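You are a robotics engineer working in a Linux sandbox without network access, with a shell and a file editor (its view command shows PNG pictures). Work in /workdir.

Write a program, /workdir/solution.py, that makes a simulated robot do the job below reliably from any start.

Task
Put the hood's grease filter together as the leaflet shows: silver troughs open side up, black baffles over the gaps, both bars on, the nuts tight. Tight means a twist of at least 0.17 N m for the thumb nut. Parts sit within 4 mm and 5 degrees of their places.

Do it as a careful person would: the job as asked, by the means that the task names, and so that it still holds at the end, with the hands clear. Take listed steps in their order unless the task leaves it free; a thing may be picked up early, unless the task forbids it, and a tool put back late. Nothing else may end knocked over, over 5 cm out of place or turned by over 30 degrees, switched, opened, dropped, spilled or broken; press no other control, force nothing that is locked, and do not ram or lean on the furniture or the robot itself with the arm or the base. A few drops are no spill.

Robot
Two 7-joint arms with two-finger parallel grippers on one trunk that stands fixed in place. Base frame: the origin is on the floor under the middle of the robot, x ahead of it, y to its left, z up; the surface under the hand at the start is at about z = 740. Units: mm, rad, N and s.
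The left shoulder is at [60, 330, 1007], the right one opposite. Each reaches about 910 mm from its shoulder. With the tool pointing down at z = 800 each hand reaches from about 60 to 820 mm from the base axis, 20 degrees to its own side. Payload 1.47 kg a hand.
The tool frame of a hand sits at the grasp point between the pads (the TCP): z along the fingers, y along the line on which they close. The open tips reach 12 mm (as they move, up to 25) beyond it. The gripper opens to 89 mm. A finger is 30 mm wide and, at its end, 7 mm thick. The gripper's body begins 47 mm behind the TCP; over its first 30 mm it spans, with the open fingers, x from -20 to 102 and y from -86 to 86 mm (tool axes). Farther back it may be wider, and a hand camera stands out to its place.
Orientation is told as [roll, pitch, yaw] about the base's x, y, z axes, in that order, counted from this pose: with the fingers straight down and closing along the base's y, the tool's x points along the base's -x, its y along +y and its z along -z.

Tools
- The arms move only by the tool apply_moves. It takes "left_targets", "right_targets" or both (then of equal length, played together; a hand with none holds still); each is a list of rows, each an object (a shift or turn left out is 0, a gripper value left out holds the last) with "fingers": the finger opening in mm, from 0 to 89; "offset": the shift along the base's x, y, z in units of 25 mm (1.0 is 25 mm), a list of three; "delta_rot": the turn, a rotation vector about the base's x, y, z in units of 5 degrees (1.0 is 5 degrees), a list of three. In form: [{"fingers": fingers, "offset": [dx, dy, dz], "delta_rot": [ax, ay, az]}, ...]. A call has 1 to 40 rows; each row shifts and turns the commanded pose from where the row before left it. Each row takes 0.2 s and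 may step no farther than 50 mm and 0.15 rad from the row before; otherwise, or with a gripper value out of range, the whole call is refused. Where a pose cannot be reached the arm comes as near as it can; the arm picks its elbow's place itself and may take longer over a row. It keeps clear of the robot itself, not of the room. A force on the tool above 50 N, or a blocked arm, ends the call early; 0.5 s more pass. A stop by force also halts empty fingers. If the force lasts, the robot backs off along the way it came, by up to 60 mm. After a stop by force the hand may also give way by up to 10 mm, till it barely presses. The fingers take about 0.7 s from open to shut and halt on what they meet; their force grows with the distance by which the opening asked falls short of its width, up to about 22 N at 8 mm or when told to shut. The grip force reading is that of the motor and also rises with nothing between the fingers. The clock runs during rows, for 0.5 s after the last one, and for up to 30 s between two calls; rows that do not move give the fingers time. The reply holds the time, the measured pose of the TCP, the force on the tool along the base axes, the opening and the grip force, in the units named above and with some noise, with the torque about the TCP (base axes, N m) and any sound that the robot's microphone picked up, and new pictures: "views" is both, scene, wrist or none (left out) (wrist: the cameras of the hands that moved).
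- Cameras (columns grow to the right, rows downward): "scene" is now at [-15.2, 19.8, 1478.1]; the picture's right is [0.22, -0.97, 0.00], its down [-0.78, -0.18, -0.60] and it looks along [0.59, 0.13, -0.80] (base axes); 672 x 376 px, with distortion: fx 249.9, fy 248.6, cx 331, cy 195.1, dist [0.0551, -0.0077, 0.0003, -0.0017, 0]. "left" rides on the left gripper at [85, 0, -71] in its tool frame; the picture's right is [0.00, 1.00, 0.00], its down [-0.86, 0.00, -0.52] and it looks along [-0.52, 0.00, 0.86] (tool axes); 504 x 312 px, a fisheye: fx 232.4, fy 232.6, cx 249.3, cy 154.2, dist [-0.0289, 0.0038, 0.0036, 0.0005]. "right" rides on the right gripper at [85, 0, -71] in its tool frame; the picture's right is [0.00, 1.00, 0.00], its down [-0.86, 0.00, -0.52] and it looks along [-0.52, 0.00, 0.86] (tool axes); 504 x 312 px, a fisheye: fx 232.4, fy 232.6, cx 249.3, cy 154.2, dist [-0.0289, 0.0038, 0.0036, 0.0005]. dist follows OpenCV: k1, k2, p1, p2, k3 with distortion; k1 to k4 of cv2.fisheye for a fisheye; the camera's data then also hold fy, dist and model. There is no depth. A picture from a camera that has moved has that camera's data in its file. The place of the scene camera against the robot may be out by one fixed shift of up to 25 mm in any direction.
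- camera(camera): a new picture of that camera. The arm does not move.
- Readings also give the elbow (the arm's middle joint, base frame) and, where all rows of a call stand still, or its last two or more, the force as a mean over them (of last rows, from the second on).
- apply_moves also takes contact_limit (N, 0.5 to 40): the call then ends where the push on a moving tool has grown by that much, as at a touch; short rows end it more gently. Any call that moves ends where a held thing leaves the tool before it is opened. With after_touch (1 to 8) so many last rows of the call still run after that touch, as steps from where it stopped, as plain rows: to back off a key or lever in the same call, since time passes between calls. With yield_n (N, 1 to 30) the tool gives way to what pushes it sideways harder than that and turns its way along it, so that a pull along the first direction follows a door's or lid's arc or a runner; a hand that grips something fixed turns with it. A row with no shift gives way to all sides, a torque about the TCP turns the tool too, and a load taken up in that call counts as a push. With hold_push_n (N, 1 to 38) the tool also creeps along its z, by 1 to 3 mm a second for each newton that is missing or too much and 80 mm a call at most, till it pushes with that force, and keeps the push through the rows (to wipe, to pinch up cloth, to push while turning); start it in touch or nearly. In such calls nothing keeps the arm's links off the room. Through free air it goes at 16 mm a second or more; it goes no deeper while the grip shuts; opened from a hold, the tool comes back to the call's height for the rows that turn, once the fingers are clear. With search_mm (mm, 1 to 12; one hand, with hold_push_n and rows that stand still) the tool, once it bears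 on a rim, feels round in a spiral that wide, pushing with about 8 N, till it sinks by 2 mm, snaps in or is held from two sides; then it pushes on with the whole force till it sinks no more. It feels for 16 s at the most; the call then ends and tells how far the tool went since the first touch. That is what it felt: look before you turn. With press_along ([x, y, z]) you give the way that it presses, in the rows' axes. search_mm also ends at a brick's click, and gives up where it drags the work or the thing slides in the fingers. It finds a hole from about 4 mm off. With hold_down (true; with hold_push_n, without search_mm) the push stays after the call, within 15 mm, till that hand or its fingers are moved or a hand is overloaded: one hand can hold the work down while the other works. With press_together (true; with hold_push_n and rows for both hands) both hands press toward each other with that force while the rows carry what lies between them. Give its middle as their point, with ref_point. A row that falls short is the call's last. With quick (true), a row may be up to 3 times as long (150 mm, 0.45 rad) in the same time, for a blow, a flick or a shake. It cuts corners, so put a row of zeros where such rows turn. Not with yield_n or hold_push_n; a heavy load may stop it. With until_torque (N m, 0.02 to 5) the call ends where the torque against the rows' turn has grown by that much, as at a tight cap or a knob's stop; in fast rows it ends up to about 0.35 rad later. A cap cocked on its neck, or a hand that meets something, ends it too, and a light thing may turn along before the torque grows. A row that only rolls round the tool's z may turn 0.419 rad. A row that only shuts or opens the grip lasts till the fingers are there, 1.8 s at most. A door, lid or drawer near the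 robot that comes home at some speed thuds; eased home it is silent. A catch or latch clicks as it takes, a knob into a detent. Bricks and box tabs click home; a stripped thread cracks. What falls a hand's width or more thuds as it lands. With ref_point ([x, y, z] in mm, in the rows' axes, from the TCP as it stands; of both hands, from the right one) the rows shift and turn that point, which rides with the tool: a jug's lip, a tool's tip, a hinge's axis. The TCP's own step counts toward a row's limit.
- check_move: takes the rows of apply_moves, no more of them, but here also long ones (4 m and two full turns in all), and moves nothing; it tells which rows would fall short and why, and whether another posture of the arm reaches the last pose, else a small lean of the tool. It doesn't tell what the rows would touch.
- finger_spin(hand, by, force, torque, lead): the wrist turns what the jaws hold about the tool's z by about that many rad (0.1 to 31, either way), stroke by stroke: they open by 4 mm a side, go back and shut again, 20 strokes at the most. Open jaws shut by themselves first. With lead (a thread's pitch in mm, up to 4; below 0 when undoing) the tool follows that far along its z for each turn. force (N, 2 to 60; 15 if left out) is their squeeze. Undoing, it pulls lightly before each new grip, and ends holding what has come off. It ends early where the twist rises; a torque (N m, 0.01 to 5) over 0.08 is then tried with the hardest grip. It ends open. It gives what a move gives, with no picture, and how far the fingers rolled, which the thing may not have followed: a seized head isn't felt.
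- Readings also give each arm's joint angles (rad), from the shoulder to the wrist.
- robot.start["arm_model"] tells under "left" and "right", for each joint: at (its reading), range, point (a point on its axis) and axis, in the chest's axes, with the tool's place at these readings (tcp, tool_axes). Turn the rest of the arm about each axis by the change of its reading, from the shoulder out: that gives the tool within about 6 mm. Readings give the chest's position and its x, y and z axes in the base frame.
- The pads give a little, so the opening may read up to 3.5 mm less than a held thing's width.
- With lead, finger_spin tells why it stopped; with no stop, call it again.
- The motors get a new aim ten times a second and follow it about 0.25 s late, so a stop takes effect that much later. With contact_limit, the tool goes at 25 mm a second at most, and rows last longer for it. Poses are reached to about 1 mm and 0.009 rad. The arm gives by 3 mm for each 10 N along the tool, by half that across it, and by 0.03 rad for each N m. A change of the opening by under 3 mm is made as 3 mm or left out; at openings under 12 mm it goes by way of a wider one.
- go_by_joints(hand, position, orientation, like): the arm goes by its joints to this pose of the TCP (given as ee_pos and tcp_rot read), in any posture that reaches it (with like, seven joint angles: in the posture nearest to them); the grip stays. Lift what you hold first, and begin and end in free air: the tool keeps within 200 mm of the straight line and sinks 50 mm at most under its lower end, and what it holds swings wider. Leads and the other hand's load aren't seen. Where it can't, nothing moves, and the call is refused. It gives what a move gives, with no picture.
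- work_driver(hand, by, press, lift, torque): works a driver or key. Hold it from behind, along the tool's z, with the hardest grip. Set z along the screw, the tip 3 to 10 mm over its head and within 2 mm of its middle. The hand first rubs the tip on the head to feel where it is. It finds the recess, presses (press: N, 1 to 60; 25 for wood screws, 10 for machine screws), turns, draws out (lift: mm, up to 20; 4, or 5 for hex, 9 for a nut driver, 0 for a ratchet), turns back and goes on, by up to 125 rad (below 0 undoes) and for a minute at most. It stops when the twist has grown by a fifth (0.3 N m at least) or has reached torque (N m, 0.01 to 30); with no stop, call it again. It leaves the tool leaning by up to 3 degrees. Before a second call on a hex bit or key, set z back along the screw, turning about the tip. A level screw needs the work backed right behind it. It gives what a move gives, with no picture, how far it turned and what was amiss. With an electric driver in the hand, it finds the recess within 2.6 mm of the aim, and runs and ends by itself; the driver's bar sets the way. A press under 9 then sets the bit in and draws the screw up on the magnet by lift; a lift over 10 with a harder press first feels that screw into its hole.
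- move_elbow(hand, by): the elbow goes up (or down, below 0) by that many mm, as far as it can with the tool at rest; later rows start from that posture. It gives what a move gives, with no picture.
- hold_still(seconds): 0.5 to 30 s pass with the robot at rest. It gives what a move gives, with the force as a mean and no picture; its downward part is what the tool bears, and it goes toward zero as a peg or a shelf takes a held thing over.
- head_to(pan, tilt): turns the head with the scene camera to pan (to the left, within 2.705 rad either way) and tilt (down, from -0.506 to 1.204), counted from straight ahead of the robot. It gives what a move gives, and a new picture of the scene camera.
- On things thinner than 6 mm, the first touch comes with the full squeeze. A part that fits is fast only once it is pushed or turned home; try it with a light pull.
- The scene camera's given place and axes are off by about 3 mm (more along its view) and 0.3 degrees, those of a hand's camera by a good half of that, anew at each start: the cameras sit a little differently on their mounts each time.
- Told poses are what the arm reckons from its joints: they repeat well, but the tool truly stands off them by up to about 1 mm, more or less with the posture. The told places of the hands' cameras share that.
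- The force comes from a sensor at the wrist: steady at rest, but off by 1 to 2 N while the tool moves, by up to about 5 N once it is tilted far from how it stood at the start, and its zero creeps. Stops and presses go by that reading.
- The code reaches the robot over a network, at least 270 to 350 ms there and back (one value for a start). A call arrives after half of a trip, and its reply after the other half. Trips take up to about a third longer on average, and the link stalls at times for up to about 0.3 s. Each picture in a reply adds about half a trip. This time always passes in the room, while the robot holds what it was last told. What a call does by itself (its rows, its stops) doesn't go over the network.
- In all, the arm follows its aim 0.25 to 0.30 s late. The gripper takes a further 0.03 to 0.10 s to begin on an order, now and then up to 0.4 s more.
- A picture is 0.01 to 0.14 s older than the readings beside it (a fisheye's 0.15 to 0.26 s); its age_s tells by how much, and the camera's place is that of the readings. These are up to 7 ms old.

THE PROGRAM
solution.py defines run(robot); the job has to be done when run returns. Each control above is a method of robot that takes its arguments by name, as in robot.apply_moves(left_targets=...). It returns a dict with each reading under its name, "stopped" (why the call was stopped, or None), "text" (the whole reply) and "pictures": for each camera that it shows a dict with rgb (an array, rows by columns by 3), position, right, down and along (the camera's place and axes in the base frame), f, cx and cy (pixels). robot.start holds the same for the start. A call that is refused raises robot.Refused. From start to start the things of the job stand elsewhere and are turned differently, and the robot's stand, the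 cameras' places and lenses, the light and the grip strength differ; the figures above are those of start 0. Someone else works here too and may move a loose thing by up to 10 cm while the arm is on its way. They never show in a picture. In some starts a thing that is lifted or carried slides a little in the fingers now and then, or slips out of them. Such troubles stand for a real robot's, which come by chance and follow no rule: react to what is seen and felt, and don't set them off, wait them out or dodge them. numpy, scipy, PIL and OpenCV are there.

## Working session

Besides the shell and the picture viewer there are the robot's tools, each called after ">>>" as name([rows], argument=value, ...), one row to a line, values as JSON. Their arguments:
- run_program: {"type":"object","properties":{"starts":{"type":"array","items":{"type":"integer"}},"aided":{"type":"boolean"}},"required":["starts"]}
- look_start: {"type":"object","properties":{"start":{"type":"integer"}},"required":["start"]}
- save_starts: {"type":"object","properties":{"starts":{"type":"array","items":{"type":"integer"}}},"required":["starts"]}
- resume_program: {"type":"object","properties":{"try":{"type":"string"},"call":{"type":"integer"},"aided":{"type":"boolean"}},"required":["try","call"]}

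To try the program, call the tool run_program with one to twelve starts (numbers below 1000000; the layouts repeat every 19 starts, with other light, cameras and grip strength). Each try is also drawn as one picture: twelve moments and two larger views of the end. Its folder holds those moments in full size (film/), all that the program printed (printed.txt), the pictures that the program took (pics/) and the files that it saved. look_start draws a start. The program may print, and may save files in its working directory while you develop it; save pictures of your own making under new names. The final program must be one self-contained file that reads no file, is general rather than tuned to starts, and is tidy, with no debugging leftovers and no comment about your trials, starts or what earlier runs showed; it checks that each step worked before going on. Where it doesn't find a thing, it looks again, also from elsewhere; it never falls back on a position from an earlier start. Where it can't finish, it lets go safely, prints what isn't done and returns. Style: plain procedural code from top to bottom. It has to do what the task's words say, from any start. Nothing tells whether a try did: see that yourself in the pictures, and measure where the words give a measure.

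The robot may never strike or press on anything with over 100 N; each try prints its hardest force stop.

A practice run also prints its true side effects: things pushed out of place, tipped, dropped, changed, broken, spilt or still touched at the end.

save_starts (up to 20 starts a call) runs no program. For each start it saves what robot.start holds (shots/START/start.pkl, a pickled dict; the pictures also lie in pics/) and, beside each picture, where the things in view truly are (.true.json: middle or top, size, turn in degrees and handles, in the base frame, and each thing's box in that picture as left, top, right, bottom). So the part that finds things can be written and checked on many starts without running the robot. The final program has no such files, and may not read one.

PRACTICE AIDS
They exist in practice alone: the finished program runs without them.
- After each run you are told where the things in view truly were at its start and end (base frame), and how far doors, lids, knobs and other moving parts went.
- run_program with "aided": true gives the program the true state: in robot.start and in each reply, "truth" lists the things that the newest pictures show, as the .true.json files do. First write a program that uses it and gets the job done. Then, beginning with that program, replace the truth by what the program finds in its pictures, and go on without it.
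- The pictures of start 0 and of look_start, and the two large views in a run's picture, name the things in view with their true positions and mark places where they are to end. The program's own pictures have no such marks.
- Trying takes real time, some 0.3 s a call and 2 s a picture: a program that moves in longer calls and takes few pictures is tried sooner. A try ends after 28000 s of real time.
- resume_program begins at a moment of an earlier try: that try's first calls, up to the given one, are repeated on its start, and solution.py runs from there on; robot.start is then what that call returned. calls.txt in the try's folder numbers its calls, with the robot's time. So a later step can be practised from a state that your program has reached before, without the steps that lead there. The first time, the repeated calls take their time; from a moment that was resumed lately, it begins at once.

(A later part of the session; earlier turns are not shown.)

View /workdir/tmp/a.png

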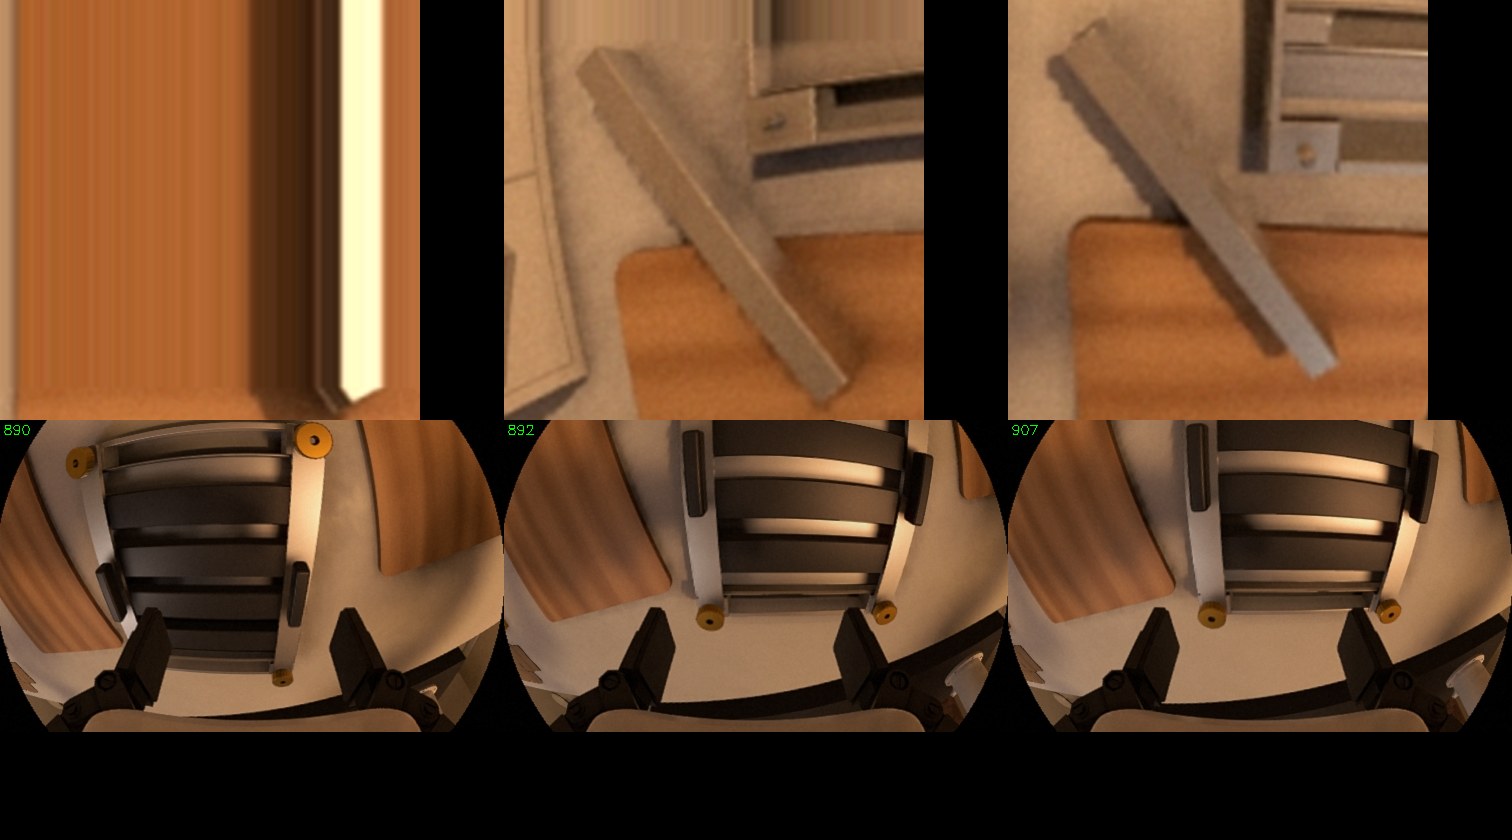

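```bash
cd /workdir; ls; wc -l src/*; cat final.sh build.sh
```

```text
__pycache__
aid.py
an10.py
an11.py
an12.py
an13.py
an14.py
an15.py
an4.py
an8.py
an9.py
build.sh
calib_dims.py
cam.py
crop.py
dbg.py
dev.py
ds.py
ed.py
ends.py
exp1.py
exp10.py
exp11.py
exp12.py
exp13.py
exp14.py
exp15.py
exp16.py
exp17.py
exp18.py
exp19.py
exp2.py
exp20.py
exp3.py
exp4.py
exp5.py
exp6.py
exp7.py
exp8.py
exp9.py
final.sh
lastview.py
lib0.py
list_truth.py
mont.py
pics
rep.py
runs
shots
solution.py
src
start0
sv.py
t1.py
t10.py
t11.py
t12.py
t13.py
t14.py
t15.py
t16.py
t17.py
t18.py
t19.py
t2.py
t20.py
t21.py
t22.py
t23.py
t24.py
t25.py
t26.py
t27.py
t28.py
t29.py
t3.py
t30.py
t31.py
t32.py
t33.py
t34.py
t35.py
t36.py
t4.py
t5.py
t6.py
t7.py
t8.py
t9.py
tap2.py
tapstat.py
tmp
up.py
   83 src/10_base.py
  170 src/20_models.py
   67 src/30_pictures.py
  120 src/40_fit.py
  188 src/50_search.py
  244 src/60_arm.py
  221 src/70_know.py
  281 src/80_grip.py
  311 src/90_job.py
 1685 total
#!/bin/bash
# the finished program: no debugging lines, no aids
cd /workdir; cat src/*.py | grep -v '#DBG' > solution.py; python3 -m py_compile solution.py && ! grep -n -i "dbg\|truth\|open(" solution.py
#!/bin/bash
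cd /workdir; cat src/*.py "$@" > solution.py; python3 -m py_compile solution.py
```

```bash
cd /workdir; cat src/10_base.py src/20_models.py src/30_pictures.py src/40_fit.py
```

```text
"""Assemble the grease filter: five troughs, four baffles, two clamp bars, four thumb nuts.

Lengths are in mm and poses are 4x4 matrices in the base frame. A part's own frame has its
origin in the middle of its underside, x along its length and z up.
"""
from copy import copy
from itertools import islice
from types import SimpleNamespace

import cv2
import numpy as np
from scipy import fft
from scipy.spatial.transform import Rotation

TABLE = 740.0
BOARD = 8.0
STUD = 38.0
EASY_REACH, FULL_REACH = 630, 641
STRAIGHT_ELBOW = 0.45
HOME_POSTURE = [-0.2, -0.3, 0, 2.2, 0, 1.1, -1.8]
SIDE = {"left": 1, "right": -1}
OTHER = {"left": "right", "right": "left"}
UP = np.array([0.0, 0.0, 1.0])
FINGERS_DOWN = np.diag([-1.0, 1.0, -1.0, 1.0])
SIGNS = ((1, 1), (1, -1), (-1, 1), (-1, -1))


class Setback(Exception):
    """A step went wrong."""


# ---------------------------------------------------------------- poses

def shift(x=0.0, y=0.0, z=0.0):
    pose = np.eye(4)
    pose[:3, 3] = x, y, z
    return pose


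def turn(x=0.0, y=0.0, z=0.0):
    """The turn by a rotation vector given in degrees."""
    pose = np.eye(4)
    pose[:3, :3] = Rotation.from_rotvec([x, y, z], degrees=True).as_matrix()
    return pose


def nudge(six):
    return shift(*six[:3]) @ turn(*six[3:])


def inverse(pose):
    return np.linalg.inv(pose)


def carry(pose, points):
    return np.asarray(points, float) @ pose[:3, :3].T + pose[:3, 3]


def turn_of(pose):
    return Rotation.from_matrix(pose[:3, :3]).as_rotvec(degrees=True)


def yaw_of(pose):
    return np.degrees(np.arctan2(pose[1, 0], pose[0, 0]))


def tilt_of(pose):
    return np.degrees(np.arccos(np.clip(pose[2, 2], -1, 1)))


def level(pose, z=TABLE):
    return shift(pose[0, 3], pose[1, 3], z) @ turn(z=yaw_of(pose))


def unit(vectors):
    return vectors / (np.linalg.norm(vectors, axis=-1, keepdims=True) + 1e-12)


def apart(a, b):
    """The level distance between two poses."""
    return float(np.linalg.norm(a[:2, 3] - b[:2, 3]))


# ---------------------------------------------------------------- shapes of the parts

def line(start, end, spacing=5.0):
    """Points on a straight edge, each with its direction."""
    start, end = np.array(start, float), np.array(end, float)
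    length = np.linalg.norm(end - start)
    count = max(2, round(length / spacing))
    along = 0.5 + ((np.arange(count) + 0.5) / count - 0.5) * (1 - 1 / length)
    return np.hstack([start + along[:, None] * (end - start), np.tile((end - start) / length, (count, 1))])


def ring(x, y, z, radius, count):
    angle = (np.arange(count) + 0.25) * 2 * np.pi / count
    c, s, zero = np.cos(angle), np.sin(angle), np.zeros(count)
    return np.stack([x + radius * c, y + radius * s, z + zero, -s, c, zero], 1)


def shape(size, edges, boxes):
    """A part that is symmetric in x and y, from the edges and solid boxes of one quarter."""
    edges, boxes = np.vstack(edges), np.array(boxes, float)
    mirrored = [np.sort(boxes * (a, b, 1), axis=1) for a, b in SIGNS]
    for quarter in mirrored:
        for axis in (0, 1):
            middle = boxes[:, 0, axis] == 0
            quarter[middle, :, axis] = boxes[middle, 1, axis][:, None] * (-1, 1)
    return SimpleNamespace(size=np.array(size, float), boxes=np.unique(np.vstack(mirrored), axis=0),
                           edges=np.vstack([edges * (a, b, 1, a, b, 1) for a, b in SIGNS]))


def frame_shape():
    rim, block, ledge, tooth = 23, 24, 3.9, 22
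    edges = [line((0, y, z), (112, y, z), 7) for y, z in ((100, rim), (96, rim), (96, ledge), (72, ledge), (100, 0))]
    edges += [line((x, 0, z), (x, 70, z), 7) for x, z in ((135, rim), (130.3, rim), (130.3, 0), (135, 0))]
    edges += [line((112, y, block), (135, y, block)) for y in (70, 100)]
    edges += [line((x, 70, z), (x, 97, z)) for x, z in ((112, block), (135, block), (112, ledge))]
    edges += [line((x, y, ledge), (x, y, block), 7) for x, y in ((112, 70), (135, 100))]
    boxes = [((0, 96, 0), (135, 100, rim)), ((130.3, 0, 0), (135, 100, rim)),
             ((112, 70, 0), (135, 100, block)), ((0, 72, 0), (135, 100, ledge)), ((121, 82.5, 0), (126, 87.5, STUD))]
    for x in (24, 72):
        for half, z in ((6.1, tooth), (8, ledge)):
            edges += [line((x + s * half, 77.1, z), (x + s * half, 95.5, z)) for s in (1, -1)]
            edges += [line((x - half, 77.1, z), (x + half, 77.1, z))]
        boxes += [((x - 6.1, 77.1, 0), (x + 6.1, 95.5, tooth)), ((x - 8, 77.1, 0), (x + 8, 95.5, 14))]
    return shape((270, 200, 24), edges, boxes)


def trough_shape():
    edges = [line((0, y, z), (95, y, z), step) for y, z, step in ((14.5, 15.6, 6), (15.2, 0.9, 6), (12.6, 1.6, 9))]
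    edges += [line((95, y, 1), (95, y, 15.6), 4) for y in (13, 15)] + [line((95, 0, 2.1), (95, 13, 2.1), 1.6)]
    return shape((190, 30, 16), edges, [((0, 13, 0), (95, 15, 15.5)), ((0, 0, 0), (95, 15, 1.5))])


def baffle_shape():
    edges = [line((0, y, z), (95, y, z), 6) for y, z in ((15.2, -0.3), (15.1, 13.8))]
    edges += [line((95, 15, 1), (95, 15, 13.7), 4), line((95, 0, 13.7), (95, 15, 13.7), 2)]
    return shape((190, 30, 14), edges, [((0, 13, 0), (95, 15, 13.7)), ((0, 0, 12), (95, 15, 13.7))])


def sidelong_shape():
    """A trough or baffle that stands on one of its walls."""
    edges = [line((0, 7.2, z), (95, 7.2, z), 6) for z in (0, 30)]
    edges += [line((95, 7.2, 1), (95, 7.2, 30), 6), line((95, 0, 30), (95, 7.2, 30), 1.2)]
    return shape((190, 14.4, 30), edges, [((0, 0, 0), (95, 7.2, 30))])


def bar_shape():
    edges = [line((0, 11.1, 5), (131, 11.1, 5), 6), line((134, 0, 5), (134, 9, 5), 2.5), ring(123.5, 0, 5, 3.15, 5),
             line((0, 11.1, 0), (131, 11.1, 0), 12), line((0, 5.4, 20.6), (28, 5.4, 20.6), 6),
             line((0, 5.8, 5), (28, 5.8, 5), 6), line((29.6, 0, 6.5), (29.6, 4.5, 6.5), 2),
             line((29.2, 0, 20.6), (29.2, 4.5, 20.6), 2), line((29.3, 5.3, 6), (29.3, 5.3, 19), 4)]
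    return shape((268, 22, 22), edges, [((0, 0, 0), (134, 11.1, 5)), ((0, 0, 0), (29.2, 5.3, 20.6))])


SHAPES = {"frame": frame_shape(), "trough": trough_shape(), "baffle": baffle_shape(), "sidelong": sidelong_shape(),
          "bar": bar_shape(), "nut": shape((25, 25, 15), [ring(0, 0, 15, 12.5, 4)],
                                            [((0, 0, 0), (x, y, 15)) for x, y in ((12.4, 5), (9.5, 9.5), (5, 12.4))])}
NUT_MIDDLE = 9.4
BODY = np.vstack([np.mgrid[-20:102:5j, -86:86:7j, -90:-47:2j].reshape(3, -1).T,
                  ring(0, 0, -170, 70, 12)[:, :3], ring(0, 0, -247, 80, 12)[:, :3]])
PLACES = {"trough": [shift(x, 0, 4) @ turn(z=90) for x in (-96, -48, 0, 48, 96)],
          "baffle": [shift(x, 0, 10) @ turn(z=90) for x in (-72, -24, 24, 72)],
          "bar": [shift(0, y, 24) for y in (-85, 85)],
          "nut": [shift(123.5 * a, 85 * b, 29) for a, b in SIGNS]}


def thing(kind, pose, score=1.0, boxes=None, form=None):
    """Something on the table, with the boxes that it fills in its own frame.

    Its form is the shape that it shows as it lies: upside down, a baffle has that of a trough and the reverse."""
    return SimpleNamespace(kind=kind, form=form or kind, pose=pose, score=score, flat=False,
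                           boxes=SHAPES[form or kind].boxes if boxes is None else np.array(boxes))


def blocked(points, eye, boxes):
    """Which points are hidden from the eye by one of the boxes."""
    way = eye - points
    way = np.where(np.abs(way) < 1e-9, 1e-9, way)[:, None]
    a, b = (boxes[:, 0] + 0.05 - points[:, None]) / way, (boxes[:, 1] - 0.05 - points[:, None]) / way
    enter, leave = np.minimum(a, b).max(2), np.maximum(a, b).min(2)
    return ((enter < leave) & (leave > 0) & (enter < 1)).any(1)


def nut_edges(eye):
    """The outline of a nut and the mouth of its hole, as they show from the eye."""
    bearing = np.arctan2(eye[1], eye[0])
    edges = [ring(0, 0, 15 if eye[2] > 7 else 0, 2.9, 10)] if abs(eye[2] - 7) > 0.2 * np.linalg.norm(eye) else []
    for radius, low, high, count in ((12.4, 5, 13.8, 28), (7.2, 0, 5, 12)):
        for z, facing in ((low, eye[2] < low), (high, eye[2] > high)):
            rim = ring(0, 0, z, radius, count)
            edges.append(rim[facing | (rim[:, :2] @ eye[:2] > radius ** 2)])
        spread = np.arccos(min(1.0, radius / (np.hypot(*eye[:2]) + 1e-9)))
        for angle in (bearing + spread, bearing - spread) if spread > 0.8 else ():
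            x, y = radius * np.cos(angle), radius * np.sin(angle)
            edges.append(line((x, y, low), (x, y, high), 2))
    edges = np.vstack(edges)
    steps = edges[:, None, :3] + unit(eye - edges[:, :3])[:, None] * np.arange(1, 30, 1.5)[:, None]
    inside = (np.hypot(steps[..., 0], steps[..., 1]) < 12.1) & (np.abs(steps[..., 2] - NUT_MIDDLE) < 4.3)
    return edges[~inside.any(1)]


def edges_from(kind, eye):
    if kind == "nut":
        return nut_edges(eye)
    model = SHAPES[kind]
    return model.edges[~blocked(model.edges[:, :3], eye, model.boxes)]


def fingertip(opening):
    """How far the fingertips reach beyond the tool's grasp point."""
    return float(np.interp(opening, (0, 10, 20, 30, 38, 45, 60, 75, 89),
                           (24.4, 25, 25.4, 25.2, 24.6, 23.6, 21.1, 17.4, 12.4)))


def finger_hulls(opening):
    """Corner points, in the tool's frame, of the convex pieces of both fingers."""
    y, z = opening / 2, fingertip(opening)
    pieces = ((15, ((y, z), (y + 7, z), (y, z - 12), (y + 9, z - 12))),
              (15, ((y, z - 12), (y + 12.5, z - 12), (y, z - 52), (y + 14, z - 52))),
              (12, ((y + 2, z - 48), (y + 17, z - 44), (y + 41, z - 72), (y + 2, z - 72))))
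    return [np.array([(x, side * v, w) for x in (-half, half) for v, w in outline])
            for side in (1, -1) for half, outline in pieces]


def gripper_points(opening):
    """Points on the fingers, the body and the wrist, in the tool's frame."""
    y, z = opening / 2, fingertip(opening)
    outline = [(y + out, z - back) for back in (0, 4) for out in (0, 3.5, 7)]
    outline += [(y + out, z - back) for back in (8, 12, 16, 21, 27, 35, 44) for out in (0, 6.5, 13)]
    outline += [(y + 17, z - 44), (y + 30, z - 60)]
    fingers = [(x, side * v, w) for x in np.linspace(-15, 15, 7) for v, w in outline for side in (1, -1)]
    return np.vstack([fingers, BODY])


def spine(kind, pose, short=0.0):
    """Points along the middle of a part, up to so far short of its ends."""
    half = 0.0 if kind == "nut" else SHAPES[kind].size[0] / 2 - short
    return carry(pose, [(x, 0, 10) for x in np.linspace(-half, half, 25)])


def clearance(points, things, least=20.0):
    """The least distance from the points to any of the things, counted up to the given one."""
    for other in things:
        local = carry(inverse(other.pose), points)
        near = (local > other.boxes.min((0, 1)) - least) & (local < other.boxes.max((0, 1)) + least)
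        local = local[near.all(1), None]
        outside = np.maximum(np.maximum(other.boxes[:, 0] - local, local - other.boxes[:, 1]), 0)
        least = np.linalg.norm(outside, axis=2).min(initial=least)
    return least


# ---------------------------------------------------------------- pictures of the hand cameras

MOUNT = shift(85, 0, -71) @ turn(y=-31.1) @ turn(z=90)


def pixels(view, points):
    """Fisheye projection of points in the camera's frame."""
    x, y, z = np.moveaxis(points, -1, 0)
    radius = np.hypot(x, y) + 1e-9
    angle = np.arctan2(radius, z)
    k, a2 = view.dist, np.minimum(angle, 1.4) ** 2
    scale = angle * (1 + a2 * (k[0] + a2 * (k[1] + a2 * (k[2] + a2 * k[3])))) / radius
    return np.stack([x * scale, y * scale], -1) * view.focal + view.centre


def project(view, points):
    return pixels(view, carry(inverse(view.camera), points))


def sample(image, places, mode=cv2.INTER_LINEAR):
    places = places.astype(np.float32)
    return cv2.remap(image, places[..., 0], places[..., 1], mode, borderMode=cv2.BORDER_REPLICATE)


def in_sight(view, places):
    return sample(view.open, places[None], cv2.INTER_NEAREST)[0] > 0


def make_view(picture, opening, mount_error, white=0.0):
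    """A picture with its camera's pose, its tool's pose and the mask of what the gripper leaves open."""
    told = np.eye(4)
    told[:3] = np.stack([picture[key] for key in ("right", "down", "along", "position")], 1)
    told[:3, :3] = Rotation.from_matrix(told[:3, :3]).as_matrix()
    rgb = np.asarray(picture["rgb"])
    view = SimpleNamespace(told=told, camera=told @ mount_error, tool=told @ inverse(MOUNT), dist=picture["dist"],
                           focal=np.array([picture["f"], picture["fy"]]),
                           centre=np.array([picture["cx"], picture["cy"]]), faint=0.02,
                           log=cv2.GaussianBlur(np.log(rgb.astype(np.float32) + 20), (0, 0), 0.6) - white)
    view.rgb = rgb  #DBG
    height, width = rgb.shape[:2]
    rows, columns = np.mgrid[:height, :width]
    shut = (np.hypot(columns - width / 2, rows - height / 2) > width / 2 - 4) | (rows > height - 20)
    shut = shut.astype(np.uint8)
    shut[[0, -1]] = shut[:, [0, -1]] = 1
    for hull in finger_hulls(opening):
        outline = pixels(view, carry(inverse(MOUNT @ mount_error), hull))
        cv2.fillConvexPoly(shut, cv2.convexHull(np.round(outline).astype(np.int32)), 1)
    view.open = 1 - cv2.dilate(shut, np.ones((7, 7), np.uint8))
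    return view


def white_of(views):
    """The camera's colour cast, from the bright and least coloured parts of its pictures."""
    shades = np.vstack([view.log[view.open > 0][::20] for view in views])
    shades = shades[shades[:, 0] > np.median(shades[:, 0])]
    shades = shades - shades[:, 1:2]
    return np.median(shades[shades[:, 0] <= np.median(shades[:, 0])], 0)


def wood_of(log):
    return log[..., 0] - log[..., 1]


def brass_of(log):
    return log[..., 1] - log[..., 2] - 1.6 * wood_of(log)


# ---------------------------------------------------------------- fitting a shape to the edges in pictures

def visible_edges(view, kind, pose, others):
    """The part's edge points that this view shows, and where in the picture."""
    edges = edges_from(kind, (inverse(pose) @ view.camera)[:3, 3])
    points = carry(pose, edges[:, :3])
    places = project(view, points)
    keep = in_sight(view, places)
    for other in others:
        if keep.any() and apart(other.pose, pose) < 300:
            local = inverse(other.pose)
            keep[keep] = ~blocked(carry(local, points[keep]), (local @ view.camera)[:3, 3], other.boxes)
    return edges[keep], places[keep]


def edge_profiles(view, kind, pose, others, reach):
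    """Across each visible edge point: the picture's edges nearby, and how the point moves with the pose."""
    edges, places = visible_edges(view, kind, pose, others)
    if len(edges) < 4:
        return None
    points = edges[:, :3]
    to_camera = inverse(view.camera) @ pose
    slopes = np.stack([pixels(view, carry(to_camera, points + step)) - places for step in 0.1 * np.eye(3)], -1) / 0.1
    along = unit(np.einsum("nij,nj->ni", slopes, edges[:, 3:]))
    across = along[:, ::-1] * (1, -1)
    pull = np.einsum("ni,nij->nj", across, slopes)
    steps = np.arange(-reach - 1, reach + 1.1, 0.5)
    strip = sum(sample(view.log, places[:, None] + steps[:, None] * across[:, None] + k * along[:, None],
                       cv2.INTER_CUBIC) for k in (-3, -1.5, 0, 1.5, 3)) / 5
    contrast = np.sqrt(((strip[:, 2:] - strip[:, :-2]) ** 2).mean(2))
    before, middle, after = contrast[:, :-2], contrast[:, 1:-1], contrast[:, 2:]
    peak = (middle > before) & (middle >= after)
    offset = steps[2:-2] + peak * 0.25 * (before - after) / np.minimum(before - 2 * middle + after, -1e-9)
    return SimpleNamespace(offset=offset, strength=peak * middle ** 2 / (middle ** 2 + view.faint ** 2),
                           motion=np.hstack([pull, np.radians(np.cross(points, pull))]))


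def all_profiles(views, kind, pose, others, reach):
    found = [p for p in (edge_profiles(view, kind, pose, others, reach) for view in views) if p]
    if not found:
        return None
    return SimpleNamespace(**{key: np.vstack([vars(p)[key] for p in found]) for key in vars(found[0])})


def attraction(profiles, moved, blur):
    """For each edge point: how far off the picture's edge lies, its weight, and how well they agree."""
    miss = profiles.offset - moved[:, None]
    match = profiles.strength * np.exp(-miss ** 2 / (2 * blur ** 2))
    total = match.sum(1)
    return (match * miss).sum(1) / (total + 1e-9), total / (total + 0.15), match.max(1)


def best_jump(profiles, freedom, reach):
    """The change of pose, among many tried, that lays the most edge points on edges."""
    blur = np.exp(-np.arange(-8, 9) ** 2 / (2 * 2.6 ** 2)).astype(np.float32)
    table = cv2.filter2D(profiles.strength.astype(np.float32), -1, blur[None], borderType=cv2.BORDER_CONSTANT)
    table = np.pad(np.minimum(table, 1), ((0, 0), (1, 1)), constant_values=0.15)
    random = np.random.default_rng(0)
    rows = np.arange(0, len(table), 1 + len(table) // 500)
    best = np.zeros((1, 6))
    for spread in (1.0, 0.5, 0.25, 0.12):
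        scatter = random.normal(size=(800, 6)) * freedom * spread
        tries = np.vstack([best, np.repeat(best, 800 // len(best), 0) + scatter])
        columns = np.clip(np.round(2 * (tries @ profiles.motion[rows].T + reach) + 1), 0, table.shape[1] - 1)
        merit = table[rows, columns.astype(int)].mean(1) - 0.003 * ((tries / freedom) ** 2).sum(1)
        best = tries[np.argsort(-merit)[:8]]
    return best[0]


def fit(kind, pose, views, freedom, others=(), reach=10):
    """The pose near the given one that matches the pictures best, with the share of edges that agree.

    freedom gives the expected error along and about the part's own axes (mm, degrees)."""
    freedom = np.maximum(np.array(freedom, float), 1e-4)
    profiles = all_profiles(views, kind, pose, others, reach)
    if profiles is None:
        return pose, 0.0
    change = best_jump(profiles, freedom, reach)
    for blurs in ((1.6, 1.6, 1.2, 1.2), (1.0, 1.0, 0.8, 0.8)):
        profiles = all_profiles(views, kind, pose @ nudge(change), others, 4)
        if profiles is None:
            return pose, 0.0
        step = np.zeros(6)
        for blur in blurs:
            miss, weight, _ = attraction(profiles, profiles.motion @ step, blur)
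            weighted = profiles.motion.T * weight * min(1.0, 60 / len(weight))
            step += np.linalg.solve(weighted @ profiles.motion + np.diag(freedom ** -2),
                                    weighted @ miss - (change + step) / freedom ** 2)
        change = change + step
    return pose @ nudge(change), float(attraction(profiles, profiles.motion @ step, 1.0)[2].mean())


def best_fit(kind, starts, views, freedom, others=(), reach=10):
    return max((fit(kind, start, views, freedom, others, reach) for start in starts), key=lambda result: result[1])


def calibrate(views, frame):
    """How the camera sits on its mount, from views of the frame with the wrist turned differently."""
    freedom = np.array([5, 5, 0.1, 0.05, 0.05, 2] + [2.5, 2.5, 3] + [0.17] * 3)
    seen = [fit("frame", frame, [view], (4, 4, 3, 0, 0, 0.7), reach=14)[0] for view in views]
    matrix = np.vstack([np.hstack([frame[:3, :2], -view.told[:3, :3]]) for view in views])
    first = np.linalg.lstsq(matrix, np.hstack([(pose - frame)[:3, 3] for pose in seen]), rcond=None)[0]
    change = np.r_[first[:2], 0, 0, 0, np.median([yaw_of(inverse(frame) @ pose) for pose in seen]), first[2:], 0, 0, 0]
    for blur in (2, 1.5, 1.2, 1, 1, 0.8):
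        pose = frame @ nudge(change[:6])
        matrix, pull = np.diag(freedom ** -2), -change / freedom ** 2
        for view in views:
            view.camera = view.told @ nudge(change[6:])
            profiles = edge_profiles(view, "frame", pose, (), 5)
            local = inverse(pose) @ view.camera
            as_frame = [local @ nudge(-0.01 * step) @ inverse(local) for step in np.eye(6)]
            as_frame = np.array([np.r_[m[:3, 3], turn_of(m)] / 0.01 for m in as_frame])
            motion = np.hstack([profiles.motion, profiles.motion @ as_frame.T])
            miss, weight, _ = attraction(profiles, np.zeros(len(motion)), blur)
            matrix += 0.2 * (motion.T * weight) @ motion
            pull += 0.2 * (motion.T * weight) @ miss
        change += np.linalg.solve(matrix, pull)
    return nudge(change[6:]), frame @ nudge(change[:6])
```

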